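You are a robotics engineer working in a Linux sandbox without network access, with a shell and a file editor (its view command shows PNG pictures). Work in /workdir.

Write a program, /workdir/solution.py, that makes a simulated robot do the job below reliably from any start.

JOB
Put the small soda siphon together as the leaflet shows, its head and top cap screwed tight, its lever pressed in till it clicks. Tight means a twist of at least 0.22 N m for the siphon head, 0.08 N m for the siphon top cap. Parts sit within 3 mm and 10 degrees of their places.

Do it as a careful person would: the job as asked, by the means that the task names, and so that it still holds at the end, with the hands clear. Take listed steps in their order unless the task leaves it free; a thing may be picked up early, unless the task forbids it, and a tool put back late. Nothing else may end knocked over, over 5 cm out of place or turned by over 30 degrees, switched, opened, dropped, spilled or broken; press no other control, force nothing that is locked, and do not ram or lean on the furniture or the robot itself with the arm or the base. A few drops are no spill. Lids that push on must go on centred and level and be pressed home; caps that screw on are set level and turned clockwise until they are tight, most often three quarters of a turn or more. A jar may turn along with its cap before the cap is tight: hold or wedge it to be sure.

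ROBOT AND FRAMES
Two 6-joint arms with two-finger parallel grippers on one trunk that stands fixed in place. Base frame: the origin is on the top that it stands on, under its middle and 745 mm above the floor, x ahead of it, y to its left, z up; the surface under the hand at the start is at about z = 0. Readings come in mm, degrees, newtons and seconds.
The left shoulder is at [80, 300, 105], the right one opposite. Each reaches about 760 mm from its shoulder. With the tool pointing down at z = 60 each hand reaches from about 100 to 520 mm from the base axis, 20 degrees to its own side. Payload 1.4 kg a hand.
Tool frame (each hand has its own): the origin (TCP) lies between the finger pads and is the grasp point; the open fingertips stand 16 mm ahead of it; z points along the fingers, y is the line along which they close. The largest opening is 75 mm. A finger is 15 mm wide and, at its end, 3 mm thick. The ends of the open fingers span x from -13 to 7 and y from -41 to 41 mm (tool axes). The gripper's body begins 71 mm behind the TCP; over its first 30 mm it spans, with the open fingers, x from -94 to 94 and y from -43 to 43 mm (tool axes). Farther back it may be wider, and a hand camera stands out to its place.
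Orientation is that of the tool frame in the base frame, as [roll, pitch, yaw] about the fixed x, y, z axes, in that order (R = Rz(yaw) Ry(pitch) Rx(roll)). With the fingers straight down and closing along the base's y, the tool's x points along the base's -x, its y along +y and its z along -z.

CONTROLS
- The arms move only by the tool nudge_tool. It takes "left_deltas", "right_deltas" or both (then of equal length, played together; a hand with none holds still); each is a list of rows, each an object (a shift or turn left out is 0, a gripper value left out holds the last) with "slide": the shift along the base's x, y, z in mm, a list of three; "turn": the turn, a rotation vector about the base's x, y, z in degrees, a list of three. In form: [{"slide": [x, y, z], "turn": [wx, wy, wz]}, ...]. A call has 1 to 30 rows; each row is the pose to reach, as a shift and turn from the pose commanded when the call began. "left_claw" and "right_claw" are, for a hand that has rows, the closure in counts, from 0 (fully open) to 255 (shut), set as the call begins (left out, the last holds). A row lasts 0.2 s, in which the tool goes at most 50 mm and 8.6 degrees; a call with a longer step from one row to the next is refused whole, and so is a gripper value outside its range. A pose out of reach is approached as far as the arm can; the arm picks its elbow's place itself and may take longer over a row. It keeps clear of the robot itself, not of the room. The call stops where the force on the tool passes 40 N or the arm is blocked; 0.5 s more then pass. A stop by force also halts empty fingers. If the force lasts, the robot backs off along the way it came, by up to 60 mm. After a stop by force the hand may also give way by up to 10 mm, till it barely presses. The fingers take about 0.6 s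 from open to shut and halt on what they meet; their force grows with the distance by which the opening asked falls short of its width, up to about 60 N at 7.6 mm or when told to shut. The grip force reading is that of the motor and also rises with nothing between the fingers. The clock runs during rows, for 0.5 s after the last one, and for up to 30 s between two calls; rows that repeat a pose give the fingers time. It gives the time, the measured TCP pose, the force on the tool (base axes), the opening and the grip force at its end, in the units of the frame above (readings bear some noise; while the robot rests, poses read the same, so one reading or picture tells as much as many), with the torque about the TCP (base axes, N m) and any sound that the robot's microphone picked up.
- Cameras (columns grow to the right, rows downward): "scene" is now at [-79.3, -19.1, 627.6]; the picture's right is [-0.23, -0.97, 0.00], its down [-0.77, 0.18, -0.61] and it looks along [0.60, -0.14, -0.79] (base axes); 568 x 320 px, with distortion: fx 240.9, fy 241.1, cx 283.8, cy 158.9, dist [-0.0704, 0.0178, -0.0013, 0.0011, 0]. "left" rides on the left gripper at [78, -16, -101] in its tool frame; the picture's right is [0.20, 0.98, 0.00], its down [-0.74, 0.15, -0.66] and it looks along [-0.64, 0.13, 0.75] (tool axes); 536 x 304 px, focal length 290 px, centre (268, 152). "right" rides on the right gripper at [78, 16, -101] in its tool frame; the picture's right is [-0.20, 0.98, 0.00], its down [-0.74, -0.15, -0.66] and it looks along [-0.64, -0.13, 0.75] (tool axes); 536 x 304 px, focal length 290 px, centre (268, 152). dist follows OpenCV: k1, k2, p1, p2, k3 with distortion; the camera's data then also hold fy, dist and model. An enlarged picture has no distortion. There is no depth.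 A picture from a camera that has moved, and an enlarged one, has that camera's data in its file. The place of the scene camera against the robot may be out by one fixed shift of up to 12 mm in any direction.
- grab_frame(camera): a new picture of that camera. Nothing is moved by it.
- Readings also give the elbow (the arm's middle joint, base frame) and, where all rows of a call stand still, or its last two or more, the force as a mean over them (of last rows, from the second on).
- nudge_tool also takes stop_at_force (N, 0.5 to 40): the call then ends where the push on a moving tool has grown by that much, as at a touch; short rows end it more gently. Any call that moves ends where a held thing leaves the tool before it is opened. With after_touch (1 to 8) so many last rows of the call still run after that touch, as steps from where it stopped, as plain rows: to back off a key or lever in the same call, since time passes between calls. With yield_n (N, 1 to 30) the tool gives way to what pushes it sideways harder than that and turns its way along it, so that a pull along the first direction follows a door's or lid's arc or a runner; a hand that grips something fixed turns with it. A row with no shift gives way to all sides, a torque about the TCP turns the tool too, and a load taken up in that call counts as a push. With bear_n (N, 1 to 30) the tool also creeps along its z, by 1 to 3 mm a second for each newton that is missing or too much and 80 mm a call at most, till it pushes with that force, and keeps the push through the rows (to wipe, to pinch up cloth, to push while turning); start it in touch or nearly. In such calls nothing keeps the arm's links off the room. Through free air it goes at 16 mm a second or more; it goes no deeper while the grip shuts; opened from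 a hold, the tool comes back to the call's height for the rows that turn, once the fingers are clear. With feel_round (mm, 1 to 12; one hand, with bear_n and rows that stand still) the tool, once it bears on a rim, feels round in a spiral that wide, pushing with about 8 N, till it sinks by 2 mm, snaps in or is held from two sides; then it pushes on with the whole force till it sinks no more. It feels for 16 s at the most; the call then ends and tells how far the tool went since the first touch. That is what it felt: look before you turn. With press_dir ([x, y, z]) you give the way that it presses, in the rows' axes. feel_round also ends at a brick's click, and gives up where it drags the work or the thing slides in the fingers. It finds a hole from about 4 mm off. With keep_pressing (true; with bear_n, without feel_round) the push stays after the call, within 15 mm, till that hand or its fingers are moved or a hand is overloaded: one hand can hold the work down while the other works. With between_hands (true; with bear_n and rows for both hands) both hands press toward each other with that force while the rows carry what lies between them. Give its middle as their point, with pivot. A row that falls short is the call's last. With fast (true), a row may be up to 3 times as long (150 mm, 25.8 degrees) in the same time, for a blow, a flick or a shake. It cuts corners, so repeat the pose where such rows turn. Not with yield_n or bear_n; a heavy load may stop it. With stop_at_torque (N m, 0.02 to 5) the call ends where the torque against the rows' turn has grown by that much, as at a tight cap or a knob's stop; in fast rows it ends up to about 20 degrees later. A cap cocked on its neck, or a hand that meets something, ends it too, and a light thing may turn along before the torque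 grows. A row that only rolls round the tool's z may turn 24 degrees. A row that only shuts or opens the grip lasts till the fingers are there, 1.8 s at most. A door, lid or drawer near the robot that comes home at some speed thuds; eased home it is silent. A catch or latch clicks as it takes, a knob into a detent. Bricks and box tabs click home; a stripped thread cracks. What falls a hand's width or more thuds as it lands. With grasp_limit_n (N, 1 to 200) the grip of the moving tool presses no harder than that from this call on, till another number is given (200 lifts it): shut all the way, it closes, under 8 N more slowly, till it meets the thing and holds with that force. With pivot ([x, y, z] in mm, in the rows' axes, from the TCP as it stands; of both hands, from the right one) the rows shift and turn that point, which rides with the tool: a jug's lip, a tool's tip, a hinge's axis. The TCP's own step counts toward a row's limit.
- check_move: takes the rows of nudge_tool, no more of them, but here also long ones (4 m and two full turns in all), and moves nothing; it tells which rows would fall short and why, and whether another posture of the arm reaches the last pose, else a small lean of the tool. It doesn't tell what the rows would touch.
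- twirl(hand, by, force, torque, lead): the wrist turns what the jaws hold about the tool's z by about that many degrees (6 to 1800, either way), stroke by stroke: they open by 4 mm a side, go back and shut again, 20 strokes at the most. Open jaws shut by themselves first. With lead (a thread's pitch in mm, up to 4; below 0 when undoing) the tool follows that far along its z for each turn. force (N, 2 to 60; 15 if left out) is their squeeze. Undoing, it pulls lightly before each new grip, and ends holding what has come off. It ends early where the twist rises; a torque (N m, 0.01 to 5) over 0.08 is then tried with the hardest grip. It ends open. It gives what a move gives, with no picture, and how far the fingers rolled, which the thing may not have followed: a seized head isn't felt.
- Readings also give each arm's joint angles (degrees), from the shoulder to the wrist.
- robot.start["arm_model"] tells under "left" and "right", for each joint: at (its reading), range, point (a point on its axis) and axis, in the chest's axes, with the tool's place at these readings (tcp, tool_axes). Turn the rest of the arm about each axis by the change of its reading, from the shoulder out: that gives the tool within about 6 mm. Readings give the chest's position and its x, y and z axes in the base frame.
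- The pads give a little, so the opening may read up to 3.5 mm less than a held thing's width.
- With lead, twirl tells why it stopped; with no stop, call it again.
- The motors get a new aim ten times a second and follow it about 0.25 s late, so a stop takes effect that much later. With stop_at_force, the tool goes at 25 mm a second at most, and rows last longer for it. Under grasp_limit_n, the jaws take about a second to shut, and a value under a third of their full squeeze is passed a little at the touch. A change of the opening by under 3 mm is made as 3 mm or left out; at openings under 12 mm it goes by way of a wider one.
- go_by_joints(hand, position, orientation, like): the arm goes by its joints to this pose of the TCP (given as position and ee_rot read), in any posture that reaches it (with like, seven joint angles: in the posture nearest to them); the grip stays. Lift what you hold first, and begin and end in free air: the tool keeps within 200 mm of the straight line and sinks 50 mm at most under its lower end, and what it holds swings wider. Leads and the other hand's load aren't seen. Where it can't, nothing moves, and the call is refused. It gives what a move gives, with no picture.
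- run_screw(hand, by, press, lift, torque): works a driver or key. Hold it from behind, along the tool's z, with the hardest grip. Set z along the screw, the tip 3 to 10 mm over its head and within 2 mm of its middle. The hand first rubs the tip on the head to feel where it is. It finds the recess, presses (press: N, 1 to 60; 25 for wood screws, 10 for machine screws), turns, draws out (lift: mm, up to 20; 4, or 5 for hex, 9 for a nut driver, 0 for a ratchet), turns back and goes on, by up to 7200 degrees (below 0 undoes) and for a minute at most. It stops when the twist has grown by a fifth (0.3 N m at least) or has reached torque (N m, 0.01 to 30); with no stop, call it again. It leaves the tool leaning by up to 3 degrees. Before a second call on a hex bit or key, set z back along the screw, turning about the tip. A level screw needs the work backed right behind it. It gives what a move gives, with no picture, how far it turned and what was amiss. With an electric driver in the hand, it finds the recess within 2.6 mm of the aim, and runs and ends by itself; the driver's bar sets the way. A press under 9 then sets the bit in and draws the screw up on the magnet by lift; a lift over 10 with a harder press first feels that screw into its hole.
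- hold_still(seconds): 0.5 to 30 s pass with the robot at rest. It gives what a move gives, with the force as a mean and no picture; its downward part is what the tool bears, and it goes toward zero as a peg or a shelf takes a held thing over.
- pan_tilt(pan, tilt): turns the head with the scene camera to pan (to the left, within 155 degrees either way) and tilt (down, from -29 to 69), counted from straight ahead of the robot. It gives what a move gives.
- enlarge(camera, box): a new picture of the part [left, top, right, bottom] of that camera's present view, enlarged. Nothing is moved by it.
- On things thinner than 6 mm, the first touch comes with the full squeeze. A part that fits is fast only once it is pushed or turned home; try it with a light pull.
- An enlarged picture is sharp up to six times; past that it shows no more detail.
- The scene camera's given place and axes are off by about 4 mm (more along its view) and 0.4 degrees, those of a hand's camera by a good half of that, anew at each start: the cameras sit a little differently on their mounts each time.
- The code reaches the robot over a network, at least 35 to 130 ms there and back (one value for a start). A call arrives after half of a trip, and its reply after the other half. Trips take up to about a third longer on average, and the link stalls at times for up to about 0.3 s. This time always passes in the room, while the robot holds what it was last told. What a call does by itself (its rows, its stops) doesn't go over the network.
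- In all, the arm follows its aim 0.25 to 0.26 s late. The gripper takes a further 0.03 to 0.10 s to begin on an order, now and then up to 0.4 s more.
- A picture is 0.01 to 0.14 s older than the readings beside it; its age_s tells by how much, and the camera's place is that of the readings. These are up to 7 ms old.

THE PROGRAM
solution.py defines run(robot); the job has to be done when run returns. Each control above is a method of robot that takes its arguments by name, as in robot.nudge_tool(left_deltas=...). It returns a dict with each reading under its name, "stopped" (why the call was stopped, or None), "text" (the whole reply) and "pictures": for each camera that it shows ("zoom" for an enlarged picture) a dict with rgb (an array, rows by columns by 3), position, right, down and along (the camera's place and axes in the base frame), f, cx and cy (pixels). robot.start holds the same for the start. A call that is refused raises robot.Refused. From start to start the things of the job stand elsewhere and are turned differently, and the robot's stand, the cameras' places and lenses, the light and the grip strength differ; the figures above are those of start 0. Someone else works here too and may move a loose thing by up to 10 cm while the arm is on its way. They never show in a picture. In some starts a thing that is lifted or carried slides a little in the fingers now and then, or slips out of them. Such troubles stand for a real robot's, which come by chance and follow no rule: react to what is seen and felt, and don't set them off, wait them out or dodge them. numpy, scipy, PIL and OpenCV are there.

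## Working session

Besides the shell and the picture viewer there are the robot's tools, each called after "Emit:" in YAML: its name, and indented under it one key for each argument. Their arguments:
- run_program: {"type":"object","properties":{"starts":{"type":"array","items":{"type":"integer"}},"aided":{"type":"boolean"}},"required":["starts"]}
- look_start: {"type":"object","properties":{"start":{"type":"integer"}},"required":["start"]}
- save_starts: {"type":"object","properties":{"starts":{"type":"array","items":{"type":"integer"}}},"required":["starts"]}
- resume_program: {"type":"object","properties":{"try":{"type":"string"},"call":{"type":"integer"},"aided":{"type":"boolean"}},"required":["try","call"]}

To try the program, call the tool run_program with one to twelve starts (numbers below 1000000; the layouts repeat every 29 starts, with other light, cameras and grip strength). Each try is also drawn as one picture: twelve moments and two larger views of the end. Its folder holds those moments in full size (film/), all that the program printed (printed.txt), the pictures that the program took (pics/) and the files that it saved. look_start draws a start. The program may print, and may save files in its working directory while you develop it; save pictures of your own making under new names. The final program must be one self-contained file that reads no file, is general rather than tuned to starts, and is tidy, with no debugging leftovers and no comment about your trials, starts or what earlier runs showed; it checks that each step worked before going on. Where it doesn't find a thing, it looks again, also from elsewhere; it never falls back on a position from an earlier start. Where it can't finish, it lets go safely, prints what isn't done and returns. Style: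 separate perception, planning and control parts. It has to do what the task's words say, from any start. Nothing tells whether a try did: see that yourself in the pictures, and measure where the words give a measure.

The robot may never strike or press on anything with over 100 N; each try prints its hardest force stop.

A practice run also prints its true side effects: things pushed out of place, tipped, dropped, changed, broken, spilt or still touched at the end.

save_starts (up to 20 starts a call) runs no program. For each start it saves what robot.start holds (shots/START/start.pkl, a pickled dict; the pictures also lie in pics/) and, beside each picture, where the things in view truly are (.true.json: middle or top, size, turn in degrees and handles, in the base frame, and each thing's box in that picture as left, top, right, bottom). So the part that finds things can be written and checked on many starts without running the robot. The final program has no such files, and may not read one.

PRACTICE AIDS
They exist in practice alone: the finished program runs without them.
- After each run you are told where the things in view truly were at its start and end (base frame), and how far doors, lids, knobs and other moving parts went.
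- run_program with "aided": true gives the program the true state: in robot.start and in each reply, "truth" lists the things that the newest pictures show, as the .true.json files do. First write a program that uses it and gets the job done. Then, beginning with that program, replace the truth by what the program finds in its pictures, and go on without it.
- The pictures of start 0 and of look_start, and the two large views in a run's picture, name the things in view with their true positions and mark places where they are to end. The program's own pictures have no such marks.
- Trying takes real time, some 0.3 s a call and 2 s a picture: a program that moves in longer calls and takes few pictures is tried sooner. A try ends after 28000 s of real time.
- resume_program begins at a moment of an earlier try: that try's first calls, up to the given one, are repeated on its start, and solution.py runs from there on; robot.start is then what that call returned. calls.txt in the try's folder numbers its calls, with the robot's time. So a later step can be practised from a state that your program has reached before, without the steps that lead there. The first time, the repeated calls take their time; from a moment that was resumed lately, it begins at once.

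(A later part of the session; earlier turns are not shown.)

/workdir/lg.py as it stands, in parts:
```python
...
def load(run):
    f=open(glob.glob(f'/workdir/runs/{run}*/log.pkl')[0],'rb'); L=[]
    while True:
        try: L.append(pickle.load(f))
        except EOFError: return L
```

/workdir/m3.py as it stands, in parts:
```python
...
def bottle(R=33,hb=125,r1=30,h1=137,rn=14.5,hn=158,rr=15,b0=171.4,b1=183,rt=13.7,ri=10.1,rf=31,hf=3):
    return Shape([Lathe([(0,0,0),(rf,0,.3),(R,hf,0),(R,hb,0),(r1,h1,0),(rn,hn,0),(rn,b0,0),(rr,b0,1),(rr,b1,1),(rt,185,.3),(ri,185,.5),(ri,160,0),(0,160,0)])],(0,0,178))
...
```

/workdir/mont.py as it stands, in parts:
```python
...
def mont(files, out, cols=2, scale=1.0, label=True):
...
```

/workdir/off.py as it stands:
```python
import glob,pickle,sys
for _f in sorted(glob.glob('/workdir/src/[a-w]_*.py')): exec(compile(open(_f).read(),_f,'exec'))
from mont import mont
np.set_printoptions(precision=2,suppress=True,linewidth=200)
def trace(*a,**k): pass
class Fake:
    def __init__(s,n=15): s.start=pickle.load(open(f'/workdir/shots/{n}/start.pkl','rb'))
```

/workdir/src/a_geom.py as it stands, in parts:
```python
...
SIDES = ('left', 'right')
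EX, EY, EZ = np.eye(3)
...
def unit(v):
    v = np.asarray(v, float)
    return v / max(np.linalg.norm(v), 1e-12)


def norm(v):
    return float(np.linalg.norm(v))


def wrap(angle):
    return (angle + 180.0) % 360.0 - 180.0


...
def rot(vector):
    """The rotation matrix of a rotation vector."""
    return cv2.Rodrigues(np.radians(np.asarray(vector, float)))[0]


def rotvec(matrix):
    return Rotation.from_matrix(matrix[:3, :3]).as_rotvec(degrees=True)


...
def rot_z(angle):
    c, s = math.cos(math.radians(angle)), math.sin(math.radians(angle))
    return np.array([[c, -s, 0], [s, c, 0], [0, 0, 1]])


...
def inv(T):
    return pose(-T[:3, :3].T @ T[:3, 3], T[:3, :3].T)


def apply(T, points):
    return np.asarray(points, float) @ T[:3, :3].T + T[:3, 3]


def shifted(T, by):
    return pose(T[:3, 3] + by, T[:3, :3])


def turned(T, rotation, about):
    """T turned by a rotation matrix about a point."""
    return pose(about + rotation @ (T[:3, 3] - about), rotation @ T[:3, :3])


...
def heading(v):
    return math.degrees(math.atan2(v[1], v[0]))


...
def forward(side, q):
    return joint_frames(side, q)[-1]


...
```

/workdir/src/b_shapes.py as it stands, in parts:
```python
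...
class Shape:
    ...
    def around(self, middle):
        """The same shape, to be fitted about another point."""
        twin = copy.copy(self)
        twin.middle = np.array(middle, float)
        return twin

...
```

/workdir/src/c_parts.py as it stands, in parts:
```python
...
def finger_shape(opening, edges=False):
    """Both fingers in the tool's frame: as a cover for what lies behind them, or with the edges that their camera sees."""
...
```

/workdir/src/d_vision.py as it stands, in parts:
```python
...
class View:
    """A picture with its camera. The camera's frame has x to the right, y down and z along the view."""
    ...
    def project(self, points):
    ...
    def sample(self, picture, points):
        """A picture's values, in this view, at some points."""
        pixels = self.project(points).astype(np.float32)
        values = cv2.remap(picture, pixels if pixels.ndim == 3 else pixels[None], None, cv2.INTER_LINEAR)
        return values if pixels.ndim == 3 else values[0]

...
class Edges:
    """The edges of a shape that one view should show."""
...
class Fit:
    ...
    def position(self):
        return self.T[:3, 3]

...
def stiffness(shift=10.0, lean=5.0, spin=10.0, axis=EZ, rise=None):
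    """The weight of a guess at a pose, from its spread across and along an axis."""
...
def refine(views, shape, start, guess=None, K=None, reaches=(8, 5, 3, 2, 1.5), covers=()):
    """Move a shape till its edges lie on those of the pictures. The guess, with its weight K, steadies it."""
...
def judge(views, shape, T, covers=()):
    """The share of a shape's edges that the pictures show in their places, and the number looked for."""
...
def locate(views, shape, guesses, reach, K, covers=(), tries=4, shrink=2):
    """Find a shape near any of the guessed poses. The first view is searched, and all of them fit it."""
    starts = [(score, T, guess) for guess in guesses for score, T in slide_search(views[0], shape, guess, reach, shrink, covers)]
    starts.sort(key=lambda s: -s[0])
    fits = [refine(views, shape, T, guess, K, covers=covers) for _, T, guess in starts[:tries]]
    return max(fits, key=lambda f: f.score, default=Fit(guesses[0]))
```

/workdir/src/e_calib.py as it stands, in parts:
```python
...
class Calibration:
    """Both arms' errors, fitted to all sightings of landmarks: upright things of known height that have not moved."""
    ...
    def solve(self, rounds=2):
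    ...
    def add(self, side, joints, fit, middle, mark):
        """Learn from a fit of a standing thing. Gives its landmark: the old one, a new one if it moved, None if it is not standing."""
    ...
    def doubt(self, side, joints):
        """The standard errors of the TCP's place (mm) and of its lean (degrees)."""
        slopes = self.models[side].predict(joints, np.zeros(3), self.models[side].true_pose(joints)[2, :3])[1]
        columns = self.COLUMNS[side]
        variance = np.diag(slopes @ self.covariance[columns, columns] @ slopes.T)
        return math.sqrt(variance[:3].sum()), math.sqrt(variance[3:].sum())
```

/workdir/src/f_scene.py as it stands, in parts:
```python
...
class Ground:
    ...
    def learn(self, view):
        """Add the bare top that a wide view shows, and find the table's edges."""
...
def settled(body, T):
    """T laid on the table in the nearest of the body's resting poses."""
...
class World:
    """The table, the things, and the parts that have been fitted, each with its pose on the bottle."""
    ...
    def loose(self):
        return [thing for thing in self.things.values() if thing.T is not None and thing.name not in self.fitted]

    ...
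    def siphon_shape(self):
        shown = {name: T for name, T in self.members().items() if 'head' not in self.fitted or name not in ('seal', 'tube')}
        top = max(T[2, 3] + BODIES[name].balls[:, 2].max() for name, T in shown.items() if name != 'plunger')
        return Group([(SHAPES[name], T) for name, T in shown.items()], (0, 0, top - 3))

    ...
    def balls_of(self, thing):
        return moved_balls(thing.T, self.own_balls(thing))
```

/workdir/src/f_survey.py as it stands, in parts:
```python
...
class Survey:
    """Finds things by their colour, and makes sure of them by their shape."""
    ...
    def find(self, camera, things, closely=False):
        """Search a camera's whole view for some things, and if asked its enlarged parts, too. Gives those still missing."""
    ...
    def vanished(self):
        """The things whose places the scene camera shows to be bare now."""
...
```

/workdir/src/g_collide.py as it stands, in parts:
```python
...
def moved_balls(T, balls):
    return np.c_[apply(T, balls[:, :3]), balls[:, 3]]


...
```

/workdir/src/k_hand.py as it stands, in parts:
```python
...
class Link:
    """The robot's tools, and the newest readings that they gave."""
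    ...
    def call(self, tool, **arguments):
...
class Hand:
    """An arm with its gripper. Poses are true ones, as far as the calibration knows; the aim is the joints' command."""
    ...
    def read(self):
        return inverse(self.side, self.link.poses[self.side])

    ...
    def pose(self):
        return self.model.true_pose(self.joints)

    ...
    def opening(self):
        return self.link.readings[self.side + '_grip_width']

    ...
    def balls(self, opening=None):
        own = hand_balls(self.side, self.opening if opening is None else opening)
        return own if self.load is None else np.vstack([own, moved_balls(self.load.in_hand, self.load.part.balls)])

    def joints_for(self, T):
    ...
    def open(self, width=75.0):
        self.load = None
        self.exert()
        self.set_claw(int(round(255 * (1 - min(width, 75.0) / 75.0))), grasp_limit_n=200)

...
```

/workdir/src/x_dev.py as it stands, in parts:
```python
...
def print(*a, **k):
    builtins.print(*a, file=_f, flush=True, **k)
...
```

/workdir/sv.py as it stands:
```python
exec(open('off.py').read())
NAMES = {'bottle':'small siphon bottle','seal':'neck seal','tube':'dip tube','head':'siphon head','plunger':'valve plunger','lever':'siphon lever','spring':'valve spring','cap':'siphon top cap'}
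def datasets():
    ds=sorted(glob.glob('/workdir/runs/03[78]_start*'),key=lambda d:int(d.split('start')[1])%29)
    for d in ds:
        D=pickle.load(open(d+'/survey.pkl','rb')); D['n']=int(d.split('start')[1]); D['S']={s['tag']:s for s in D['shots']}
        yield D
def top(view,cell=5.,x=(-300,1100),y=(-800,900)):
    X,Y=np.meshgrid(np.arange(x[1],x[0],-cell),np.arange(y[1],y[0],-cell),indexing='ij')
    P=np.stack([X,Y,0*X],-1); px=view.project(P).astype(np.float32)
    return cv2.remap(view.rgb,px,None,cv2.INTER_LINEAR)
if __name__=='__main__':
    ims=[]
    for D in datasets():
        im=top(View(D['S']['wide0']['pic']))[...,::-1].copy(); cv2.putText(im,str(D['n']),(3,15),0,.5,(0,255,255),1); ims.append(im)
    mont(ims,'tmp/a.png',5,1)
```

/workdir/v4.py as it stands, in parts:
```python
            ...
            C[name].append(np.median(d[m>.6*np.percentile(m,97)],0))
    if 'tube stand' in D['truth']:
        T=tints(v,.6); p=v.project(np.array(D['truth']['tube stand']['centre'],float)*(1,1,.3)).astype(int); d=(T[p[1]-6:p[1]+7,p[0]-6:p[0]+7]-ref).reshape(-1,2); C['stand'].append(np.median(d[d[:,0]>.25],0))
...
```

```bash
cd /workdir; cat > src/f_sight.py <<'EOF'


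# =====================================================================================
# Perception: taking pictures and measuring in them
# =====================================================================================

def corners_of(balls):
    """Points that span some balls."""
    return (balls[:, None, :3] + balls[:, None, 3:] * np.vstack([np.eye(3), -np.eye(3)])).reshape(-1, 3)


class Eyes:
    """The three cameras. A hand's camera is placed by the calibration and by the look of its own fingers."""

    def __init__(self, link, hands, calibration, world):
        self.link, self.hands, self.calibration, self.world = link, hands, calibration, world
        self.whole = {name: View(picture) for name, picture in link.readings['pictures'].items()}
        self.given = {side: inv(link.poses[side]) @ self.whole[side].frame for side in SIDES}
        self.mounts = dict(self.given)
        self.scene_shift, self.scene_marks = np.zeros(3), []

    def measure_mount(self, hand):
        """Find a camera's place on its hand from the open fingers. Tells whether they were seen well."""
        view = View(self.link.call('grab_frame', camera=hand.side)['pictures'][hand.side])
        self.given[hand.side] = view.frame = inv(self.link.poses[hand.side]) @ view.frame
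        shape = finger_shape(hand.opening, edges=True).around(view.eye)
        fits = [refine([view], shape, pose(start), np.eye(4), stiffness(2.5, 0.2, 0.2), (12, 8, 5, 3, 2, 1.5))
                for start in [(0, 0, 0), (3, 0, 3), (-3, 0, -3), (3, 0, -3), (-3, 0, 3)]]
        best = max(fits, key=lambda fit: fit.score)
        trace('mount', view, [(shape, best.T)], best)
        if best.score > 0.7:
            self.mounts[hand.side] = inv(best.T) @ view.frame
        return best.score > 0.7

    def camera(self, name):
        """A camera as it stands now, for working out what it would show."""
        if name in SIDES:
            self.whole[name].frame = self.hands[name].pose @ self.mounts[name]
        return self.whole[name]

    def picture(self, name, points=None, margin=0.0):
        """A new view, enlarged to show the points with a margin of so many millimetres."""
        box = None
        if points is not None:
            camera = self.camera(name)
            pixels = camera.project(points)
            scale = camera.scale(np.mean(points, 0))
            half = (pixels.max(0) - pixels.min(0)) / 2 + margin * scale
            half = camera.size / 2 * np.clip(np.max(2 * half / camera.size), max(scale, 1.0) / 6, 1)
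            middle = np.clip((pixels.max(0) + pixels.min(0)) / 2, half, camera.size - half)
            if half[0] < 0.45 * camera.size[0]:
                box = [round(float(v), 1) for v in np.clip(np.r_[middle - half, middle + half], 0, np.tile(camera.size, 2))]
        reply = self.link.call('enlarge', camera=name, box=box) if box else self.link.call('grab_frame', camera=name)
        view = View(reply['pictures']['zoom' if box else name])
        if name in SIDES:
            self.link.poses[name] = view.frame @ inv(self.given[name])
            view.frame = self.hands[name].pose @ self.mounts[name]
        else:
            view.frame = shifted(view.frame, self.scene_shift)
            self.whole[name] = self.whole[name] if box else view
        view.covers = [(finger_shape(hand.opening), hand.pose) for hand in sorted(self.hands.values(), key=lambda hand: hand.side != name)
                       if hand.side == name or points is not None and norm(hand.pose[:3, 3] - np.mean(points, 0)) < 130]
        return view

    def note(self, thing, T, camera, view):
        """Take down where a search has found a thing."""
        if camera == 'scene':
            thing.place(T, self.scene_doubt)
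            thing.scene_ray = view.eye - self.scene_shift, unit(apply(T, thing.shape.middle) - view.eye)
        else:
            shift, lean = self.calibration.doubt(camera, self.hands[camera].joints)
            thing.place(T, min(25.0, 4 + 2 * shift + math.radians(2 * lean) * norm(T[:3, 3] - view.eye)))
        thing.landmark = None

    @property
    def scene_doubt(self):
        return (18.0, 11.0, 8.0, 6.0)[min(len(self.scene_marks), 3)]

    def _follow_landmarks(self):
        """Bring the landmarks' things, the scene camera's place and the things that only it has seen up to date."""
        H, g = np.eye(3) / 9.0 ** 2, np.zeros(3)
        for (eye, ray), mark, height in self.scene_marks:
            weight = (np.eye(3) - np.outer(ray, ray)) / 3.0 ** 2
            H, g = H + weight, g + weight @ (np.append(self.calibration.landmarks[mark]['place'], height) - eye)
        self.scene_shift = np.linalg.solve(H, g)
        for thing in self.world.loose():
            middle = apply(thing.T, thing.shape.middle)
            if thing.landmark is not None:
                thing.T = shifted(thing.T, np.append(self.calibration.landmarks[thing.landmark]['place'] - middle[:2], 0))
            elif thing.scene_ray is not None:
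                eye, ray = thing.scene_ray[0] + self.scene_shift, thing.scene_ray[1]
                thing.T, thing.doubt = shifted(thing.T, eye + ray * (middle[2] - eye[2]) / ray[2] - middle), self.scene_doubt

    def sight(self, hand, thing, reach=None):
        """Find a thing on the table near where it was, with a hand's camera. Tells whether it was there."""
        slack = 2.5 * self.calibration.doubt(hand.side, hand.joints)[0]
        reach = thing.doubt + 4 + slack if reach is None else reach
        shape = self.world.siphon_shape() if thing is self.world.bottle else thing.shape
        balls = self.world.balls_of(thing)
        view = self.picture(hand.side, corners_of(balls[balls[:, 2] > balls[:, 2].max() - 70]), reach)
        if hand.load:
            view.covers.append((hand.load.shape, hand.pose @ hand.load.in_hand))
        steady = thing.standing and thing.name not in ('tube', 'spring')
        unsure = thing.doubt > 5 and not (thing.body.round and thing.standing)
        middle = apply(thing.T, shape.middle)
        guesses = [turned(thing.T, rot_z(turn), middle) for turn in ((0, -8, 8, -16, 16) if unsure else (0,))]
        if thing.name == 'spring':
            guesses = [guesses[0] @ pose(rotation=rot_z(turn)) for turn in range(0, 360, 30)]
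        K = stiffness(reach, 4, 20, rise=reach if steady else 0.1 + slack / 8)
        fit = locate([view], shape, guesses, reach, K, tries=8 if thing.name == 'spring' else 4)
        trace('sight ' + thing.name, view, [(shape, fit.T)], fit)
        if fit.score < (0.33 if thing.name in ('tube', 'spring') else 0.42):
            return False
        before, ray, mark = hand.pose, thing.scene_ray, None
        if steady:
            fit.covariance[:3, :3] += np.outer(middle - view.eye, middle - view.eye) * 0.006 ** 2
            mark = self.calibration.add(hand.side, hand.joints, fit, shape.middle, thing.landmark)
        T = hand.pose @ inv(before) @ fit.T
        thing.place(T if mark is None and thing is not self.world.bottle else settled(thing.body, T), 1.0)
        if mark is not None and ray is not None and norm(apply(thing.T, shape.middle) - middle) < 30:
            self.scene_marks.append((ray, mark, thing.shape.middle[2]))
        thing.landmark = mark
        self._follow_landmarks()
        return True

    def inspect(self, hand, reach=5.0):
        """Measure how a hand holds its load. Tells whether the load was seen."""
        thing, guess, across = hand.load, hand.pose @ hand.load.in_hand, hand.pose[:3, 1]
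        balls = moved_balls(guess, thing.body.balls)
        view = self.picture(hand.side, corners_of(balls[np.linalg.norm(balls[:, :3] - hand.pose[:3, 3], axis=1) < 75]), reach + 2)
        guesses = [turned(hand.pose @ thing.in_hand, rot(across * turn), hand.pose[:3, 3]) for turn in (0, -6, 6)]
        fit = locate([view], thing.shape, guesses, reach, stiffness(reach, 1.5, 5, across, rise=0.8))
        trace('inspect ' + thing.name, view, [(thing.shape, fit.T)], fit)
        seen = fit.score > (0.33 if thing.name in ('tube', 'spring') else 0.4)
        if seen:
            print('   in hand change', rotvec(inv(hand.pose) @ fit.T @ inv(thing.in_hand)), apply(inv(hand.pose) @ fit.T, thing.part.grip) - apply(thing.in_hand, thing.part.grip))
            thing.in_hand = inv(hand.pose) @ fit.T
        return seen

    def over_siphon(self, name, shape, guess, mouth, reach):
        """A view of a part over the siphon, its camera shifted so that it shows the siphon where that is reckoned to be; or None."""
        siphon, T = self.world.siphon_shape().around(mouth * EZ), self.world.bottle.T
        wide = self.scene_doubt + 3 if name == 'scene' else 5.0
        top = guess[:3, 3] + EZ * max(16, mouth + 12 - guess[2, 3])
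        view = self.picture(name, np.array([apply(T, (0, 0, mouth - 16)), top]), max(wide, reach))
        fit = locate([view], siphon, [T], wide, stiffness(wide, 1, 3), [(shape, guess)])
        trace(f'siphon {name}', view, [(siphon, fit.T)], fit)
        if fit.score < 0.42:
            return None
        move = apply(T, siphon.middle) - apply(fit.T, siphon.middle)
        view.frame = shifted(view.frame, move)
        if name in SIDES:
            view.covers[0] = view.covers[0][0], shifted(view.covers[0][1], move)
        view.covers.append((siphon, T))
        return view

    def compare(self, thing, cameras, guess, reach, free_axis=EZ):
        """A part's pose over the siphon, from pictures that show both. None unless all the cameras agree on it."""
        views = [self.over_siphon(name, thing.shape, guess, thing.part.entry, reach) for name in cameras]
        if None in views:
            return None
        spot = EZ * max(0.0, thing.part.entry - 12 - guess[2, 3])
        shape, place = thing.shape.around(spot), apply(guess, spot)
        H, g = np.diag([reach ** -2, reach ** -2, 1.5 ** -2]), np.zeros(3)
        for view in views:
            sight = unit(place - view.eye)
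            fit = locate([view], shape, [guess], reach, stiffness(reach, 2, 2, sight, rise=1.5))
            weight = (np.eye(3) - np.outer(sight, sight)) / 0.3 ** 2
            H, g = H + weight, g + weight @ (apply(fit.T, spot) - place)
        fit = refine(views, shape, shifted(guess, np.linalg.solve(H, g)), K=stiffness(1.5, 1.0, 3.0, free_axis), reaches=(5, 3, 2, 1.5))
        for view in views:
            trace('compare', view, [(shape, fit.T)], fit)
        print('   compare', apply(fit.T, spot) - place, rotvec(fit.T[:3, :3] @ guess[:3, :3].T), [round(judge([view], shape, fit.T)[0], 2) for view in views])
        return fit.T if min(judge([view], shape, fit.T)[0] for view in views) > 0.3 else None
EOF
python3 - <<'EOF'
s=open('/workdir/src/k_hand.py').read()
s=s.replace("self.load.part.balls)])\n","""self.load.body.balls)])

    def arm_balls(self, joints=None):
        \"\"\"The balls of the whole arm as it stands, or in some postures.\"\"\"
        centres, radii = arm_balls(self.model, self.joints if joints is None else joints, self.balls())
        return np.c_[centres.reshape(-1, 3), np.tile(radii, len(centres))]
""")
open('/workdir/src/k_hand.py','w').write(s)
EOF
cat > sv2.py <<'EOF'
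exec(open('sv.py').read().split("if __name__")[0])
import time
class Replay:
    """serves stored pictures; a zoom is the stored zoom that best covers the box"""
    class Refused(Exception): pass
    def __init__(s,D): s.D=D; s.start=D['start']; s.wide=View(D['S']['wide0']['pic']); s.n=0
    def grab_frame(s,camera): return dict(pictures={'scene':s.D['S']['wide0']['pic']})
    def enlarge(s,camera,box):
        s.n+=1; c=np.array([(box[0]+box[2])/2,(box[1]+box[3])/2]); P=s.wide.eye+800*s.wide.ray(c); best=None
        for t,sh in s.D['S'].items():
            if t.startswith('wide'): continue
            v=View(sh['pic']); p=v.project(P); m=np.max(np.abs(p-v.size/2)/(v.size/2)); w=536*241/v.f[0]
            cost=max(m-.55,0)*4+abs(math.log(w/(box[2]-box[0])))
            if best is None or cost<best[0]: best=(cost,sh['pic'])
        return dict(pictures={'zoom':best[1]})
LOG=[]
def trace(tag,view,items,fit=None): LOG.append((tag,view,items,fit))
def surveyed(D,verbose=False):
    r=Replay(D); link=Link(r); cal=Calibration(); w=World(); hands={s:Hand(link,cal.models[s]) for s in SIDES}; eyes=Eyes(link,hands,cal,w)
    w.ground.learn(eyes.whole['scene'])
    for s in SIDES: link.poses[s]=forward(s,D['S']['wide0']['q'][s]); link.readings[s+'_grip_width']=75
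    S=Survey(eyes); LOG.clear(); t=time.time(); miss=S.find('scene',list(w.things.values()))
    if verbose:
        print(D['n'],f'{time.time()-t:.1f}s',r.n,'missing',[m.name for m in miss],'walls',[p.round(2).tolist() for p in w.ground.walls],'gone',[t.name for t in S.vanished()])
        print('    ',' '.join(f"{t.split()[1]}:{t.split()[2][1:]}/{f.score:.2f}" for t,v,i,f in LOG))
        off=[]
        for n,th in w.things.items():
            tr=D['truth'].get(NAMES.get(n,'tube stand'))
            if th.T is not None and tr:
                c=apply(th.T,{'head':(19.5,0,29.5),'lever':(26.4,0,7),'tube':(0,0,88)}.get(n,(0,0,0))); off.append((n,c[:2]-tr['centre'][:2]))
                if n=='lever' and abs(wrap(heading(th.T[:3,0])-tr['yaw']))>4: print('    lever yaw',wrap(heading(th.T[:3,0])-tr['yaw']))
        m=np.median([o for n,o in off],0); print('     shift',m,[(n,(o-m).round()) for n,o in off if norm(o-m)>5])
    return w,hands,eyes
if __name__=='__main__':
    ims=[]
    for D in datasets():
        if len(sys.argv)>1 and str(D['n']) not in sys.argv[1:]: continue
        w,hands,eyes=surveyed(D,True); g=w.ground
        im=eyes.whole['scene'].sample(eyes.whole['scene'].rgb,g.points).copy(); im[g.room<0]//=3
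        for p in g.walls: im[g.points@p[:3]+p[3]<0,0]=120
        for th in w.loose():
            for b in w.balls_of(th): cv2.circle(im,tuple(int(a) for a in ((b[:2]-g.CORNER)/5)[::-1]),int(b[3]/5),(0,255,0),1)
        ims.append(np.ascontiguousarray(im[::-1,::-1,::-1][20:,15:-15]))
    mont(ims,'tmp/a.png',5,1)
EOF
python3 sv2.py
```

```text
0 2.1s 9 missing [] walls [[0.02, 1.0, -0.0, 417.13]] gone []
     bottle:0.79/0.78 stand:0.75/0.53 tube:0.89/0.77 head:0.87/0.72 cap:1.00/0.92 lever:1.00/0.75 seal:0.89/0.89 plunger:1.00/0.83 spring:1.00/0.56
     shift [-7.28  4.08] []
1 2.5s 12 missing [] walls [[-0.71, 0.7, -0.0, 526.18]] gone []
     bottle:0.92/0.65 stand:0.94/0.54 stand:0.00/0.00 tube:0.85/0.74 head:0.10/0.55 head:0.80/0.74 cap:1.00/0.88 lever:0.91/0.39 lever:1.00/0.71 seal:0.89/0.81 plunger:1.00/0.86 spring:1.00/0.65
     shift [-6.1  -2.12] []
2 2.7s 10 missing [] walls [[-1.0, 0.01, -0.0, 737.99]] gone []
     bottle:0.62/0.68 stand:1.00/0.47 tube:0.85/0.66 head:0.97/0.59 head:0.26/0.33 cap:1.00/0.85 lever:1.00/0.82 seal:1.00/0.82 plunger:1.00/0.85 spring:1.00/0.57
     shift [11.16 -3.33] []
3 2.9s 10 missing ['bottle', 'head'] walls [[-1.0, -0.0, 0.0, 670.0]] gone []
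     bottle:0.58/0.38 stand:0.94/0.54 tube:0.84/0.65 head:1.00/0.39 head:0.43/0.37 cap:1.00/0.63 lever:1.00/0.66 seal:1.00/0.72 plunger:1.00/0.78 spring:1.00/0.60
     shift [2.71 5.6 ] [('tube', array([-2., -9.])), ('seal', array([-1., -7.])), ('plunger', array([5., 0.]))]
4 2.8s 11 missing [] walls [[-1.0, -0.01, 0.0, 661.19]] gone []
     bottle:0.96/0.46 stand:0.94/0.43 tube:0.80/0.69 head:0.83/0.50 head:0.56/0.16 head:0.17/0.40 cap:1.00/0.84 lever:1.00/0.76 seal:0.89/0.74 plunger:1.00/0.81 spring:1.00/0.60
     shift [-10.18  -5.94] [('bottle', array([-5., -1.])), ('tube', array([-6., -4.]))]
5 2.5s 12 missing ['lever'] walls [[-0.71, 0.71, -0.0, 523.26]] gone []
     bottle:0.75/0.50 stand:0.81/0.44 tube:0.80/0.70 head:0.10/0.57 head:0.61/0.63 cap:1.00/0.81 lever:0.18/0.38 lever:0.18/0.27 lever:0.00/0.46 seal:1.00/0.76 plunger:1.00/0.80 spring:1.00/0.57
     shift [-4.14 -4.05] []
6 1.9s 9 missing [] walls [[0.01, 1.0, -0.0, 410.52]] gone []
     bottle:0.79/0.48 stand:0.97/0.64 tube:0.84/0.74 head:0.87/0.68 cap:1.00/0.78 lever:1.00/0.76 seal:1.00/0.85 plunger:1.00/0.82 spring:1.00/0.59
     shift [ 0.89 12.97] []
7 2.5s 17 missing [] walls [[-0.71, 0.71, -0.0, 463.15]] gone []
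     bottle:0.67/0.59 stand:0.83/0.59 tube:0.80/0.75 head:0.00/0.00 head:0.97/0.58 cap:0.00/0.00 cap:1.00/0.75 lever:0.00/0.00 lever:1.00/0.47 lever:0.00/0.00 lever:0.00/0.00 seal:1.00/0.80 plunger:1.00/0.77 spring:0.50/0.53 spring:0.00/0.00 spring:0.00/0.00 spring:0.00/0.12
    lever yaw 5.707192809657073
     shift [-10.49   8.64] [('lever', array([6., 0.]))]
8 2.2s 13 missing [] walls [[-0.71, 0.71, -0.0, 466.69]] gone []
     bottle:0.83/0.72 stand:0.97/0.62 tube:0.76/0.67 head:0.90/0.70 cap:1.00/0.89 lever:0.00/0.00 lever:0.00/0.00 lever:1.00/0.70 seal:0.00/0.00 seal:0.00/0.00 seal:1.00/0.92 plunger:1.00/0.78 spring:1.00/0.60
     shift [-3.68 10.23] []
9 2.0s 9 missing [] walls [[-1.0, -0.0, 0.0, 730.0]] gone []
     bottle:0.96/0.61 stand:0.83/0.48 tube:0.85/0.56 head:0.83/0.67 cap:1.00/0.77 lever:1.00/0.76 seal:0.89/0.87 plunger:1.00/0.82 spring:1.00/0.53
     shift [-1.38 -8.55] []
39 2.0s 10 missing [] walls [[-1.0, -0.02, 0.0, 633.66]] gone []
     bottle:0.71/0.64 stand:0.94/0.61 tube:0.85/0.81 head:0.73/0.61 cap:1.00/0.90 lever:1.00/0.81 seal:0.89/0.84 plunger:1.00/0.84 spring:1.00/0.18 spring:1.00/0.57
     shift [4.64 3.34] []
40 2.2s 12 missing ['bottle'] walls [[-0.71, 0.7, -0.0, 476.42]] gone []
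     bottle:0.96/0.38 stand:0.94/0.62 tube:0.85/0.70 head:0.93/0.49 cap:1.00/0.74 lever:1.00/0.70 seal:0.89/0.76 plunger:1.00/0.76 spring:0.00/0.22 spring:1.00/0.24 spring:0.00/0.39 spring:0.50/0.45
     shift [-6.36 -8.55] [('tube', array([-10.,  -6.])), ('spring', array([594., 377.]))]
41 1.9s 10 missing ['spring'] walls [[-0.71, 0.7, -0.0, 469.58]] gone []
     bottle:0.83/0.47 stand:0.92/0.48 stand:0.00/0.00 tube:0.76/0.71 head:0.70/0.65 cap:0.88/0.26 cap:1.00/0.80 lever:1.00/0.81 seal:1.00/0.76 plunger:1.00/0.76
     shift [-17.3  -6.3] [('bottle', array([-4., -5.])), ('tube', array([-8., -2.])), ('head', array([-8., -2.]))]
42 2.8s 10 missing ['bottle'] walls [[-1.0, -0.0, 0.0, 720.0]] gone []
     bottle:0.96/0.38 stand:0.78/0.49 tube:0.80/0.63 head:0.77/0.53 head:0.17/0.34 cap:1.00/0.78 lever:1.00/0.77 seal:1.00/0.83 plunger:1.00/0.83 spring:1.00/0.55
     shift [-0.97  2.47] []
43 2.2s 11 missing [] walls [[-0.71, 0.71, -0.0, 530.33]] gone []
     bottle:0.96/0.50 stand:0.81/0.54 stand:0.00/0.00 tube:0.85/0.73 head:1.00/0.63 cap:1.00/0.86 lever:1.00/0.79 seal:0.89/0.79 plunger:1.00/0.82 spring:0.00/0.63 spring:1.00/0.33
     shift [ -7.98 -10.65] [('tube', array([-6., -2.])), ('spring', array([1143., 1261.]))]
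44 2.9s 11 missing [] walls [[-1.0, -0.0, 0.0, 720.0]] gone []
     bottle:0.83/0.56 stand:0.94/0.63 tube:0.85/0.61 head:1.00/0.59 head:0.45/0.32 head:0.03/0.43 cap:1.00/0.82 lever:1.00/0.81 seal:0.89/0.81 plunger:1.00/0.82 spring:1.00/0.66
     shift [-4.54  3.22] [('bottle', array([-5., -0.]))]
45 2.0s 9 missing [] walls [[-0.71, 0.7, -0.0, 547.19]] gone []
     bottle:0.88/0.61 stand:0.94/0.67 tube:0.85/0.80 head:0.97/0.66 cap:1.00/0.90 lever:1.00/0.79 seal:0.89/0.88 plunger:1.00/0.70 spring:0.50/0.58
     shift [  0.46 -13.49] []
46 2.3s 10 missing [] walls [[-0.71, 0.7, -0.0, 526.26]] gone []
     bottle:0.71/0.76 stand:0.92/0.62 tube:1.00/0.81 head:0.00/0.00 head:0.93/0.72 cap:1.00/0.88 lever:1.00/0.78 seal:0.89/0.81 plunger:1.00/0.83 spring:1.00/0.59
     shift [3.14 8.06] []
47 2.1s 13 missing ['seal'] walls [[-0.71, 0.7, -0.0, 536.44]] gone []
     bottle:0.96/0.65 stand:0.97/0.59 tube:0.75/0.73 head:0.00/0.00 head:0.83/0.63 cap:1.00/0.89 lever:1.00/0.74 seal:0.00/0.00 seal:0.00/0.00 seal:0.00/0.00 seal:0.00/0.00 plunger:1.00/0.83 spring:1.00/0.56
     shift [-3.96 -7.57] [('tube', array([-4., -4.])), ('head', array([-2., -5.]))]
48 2.0s 12 missing ['spring'] walls [[-0.71, 0.71, -0.0, 487.9]] gone []
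     bottle:0.88/0.63 stand:0.78/0.50 tube:0.80/0.73 head:0.84/0.72 cap:1.00/0.87 lever:1.00/0.80 seal:1.00/0.85 plunger:1.00/0.69 spring:0.00/0.62 spring:0.00/0.33 spring:1.00/0.16 spring:1.00/0.15
     shift [ -2.72 -13.51] []
```

```bash
cd /workdir; cat > sv3.py <<'EOF'
exec(open('sv2.py').read().split("if __name__=='__main__':\n    ims")[0])
want=[a.split(':') for a in sys.argv[1:]]; ims=[]
for D in datasets():
    names=[b for a,b in want if a==str(D['n'])]
    if not names: continue
    surveyed(D)
    for tag,v,items,fit in LOG:
        if tag.split()[1] in names and fit.count>0:
            im=v.rgb[...,::-1].copy()
            for s,T in items:
                for p in Edges(v,s,T,spacing=5).pixels(T)[0]: cv2.circle(im,tuple(int(a) for a in np.round(p*16)),12,(0,255,0),-1,cv2.LINE_AA,4)
            cv2.putText(im,f"{D['n']} {tag} {fit.score:.2f} {fit.position.round()}",(3,15),0,.5,(0,255,255),1); ims.append(im)
mont(ims[:12],'tmp/a.png',3,1)
EOF
python3 sv3.py 3:bottle 3:head 40:bottle 42:bottle 40:spring 43:spring 41:spring 4:stand
```

```text
(no output)
```

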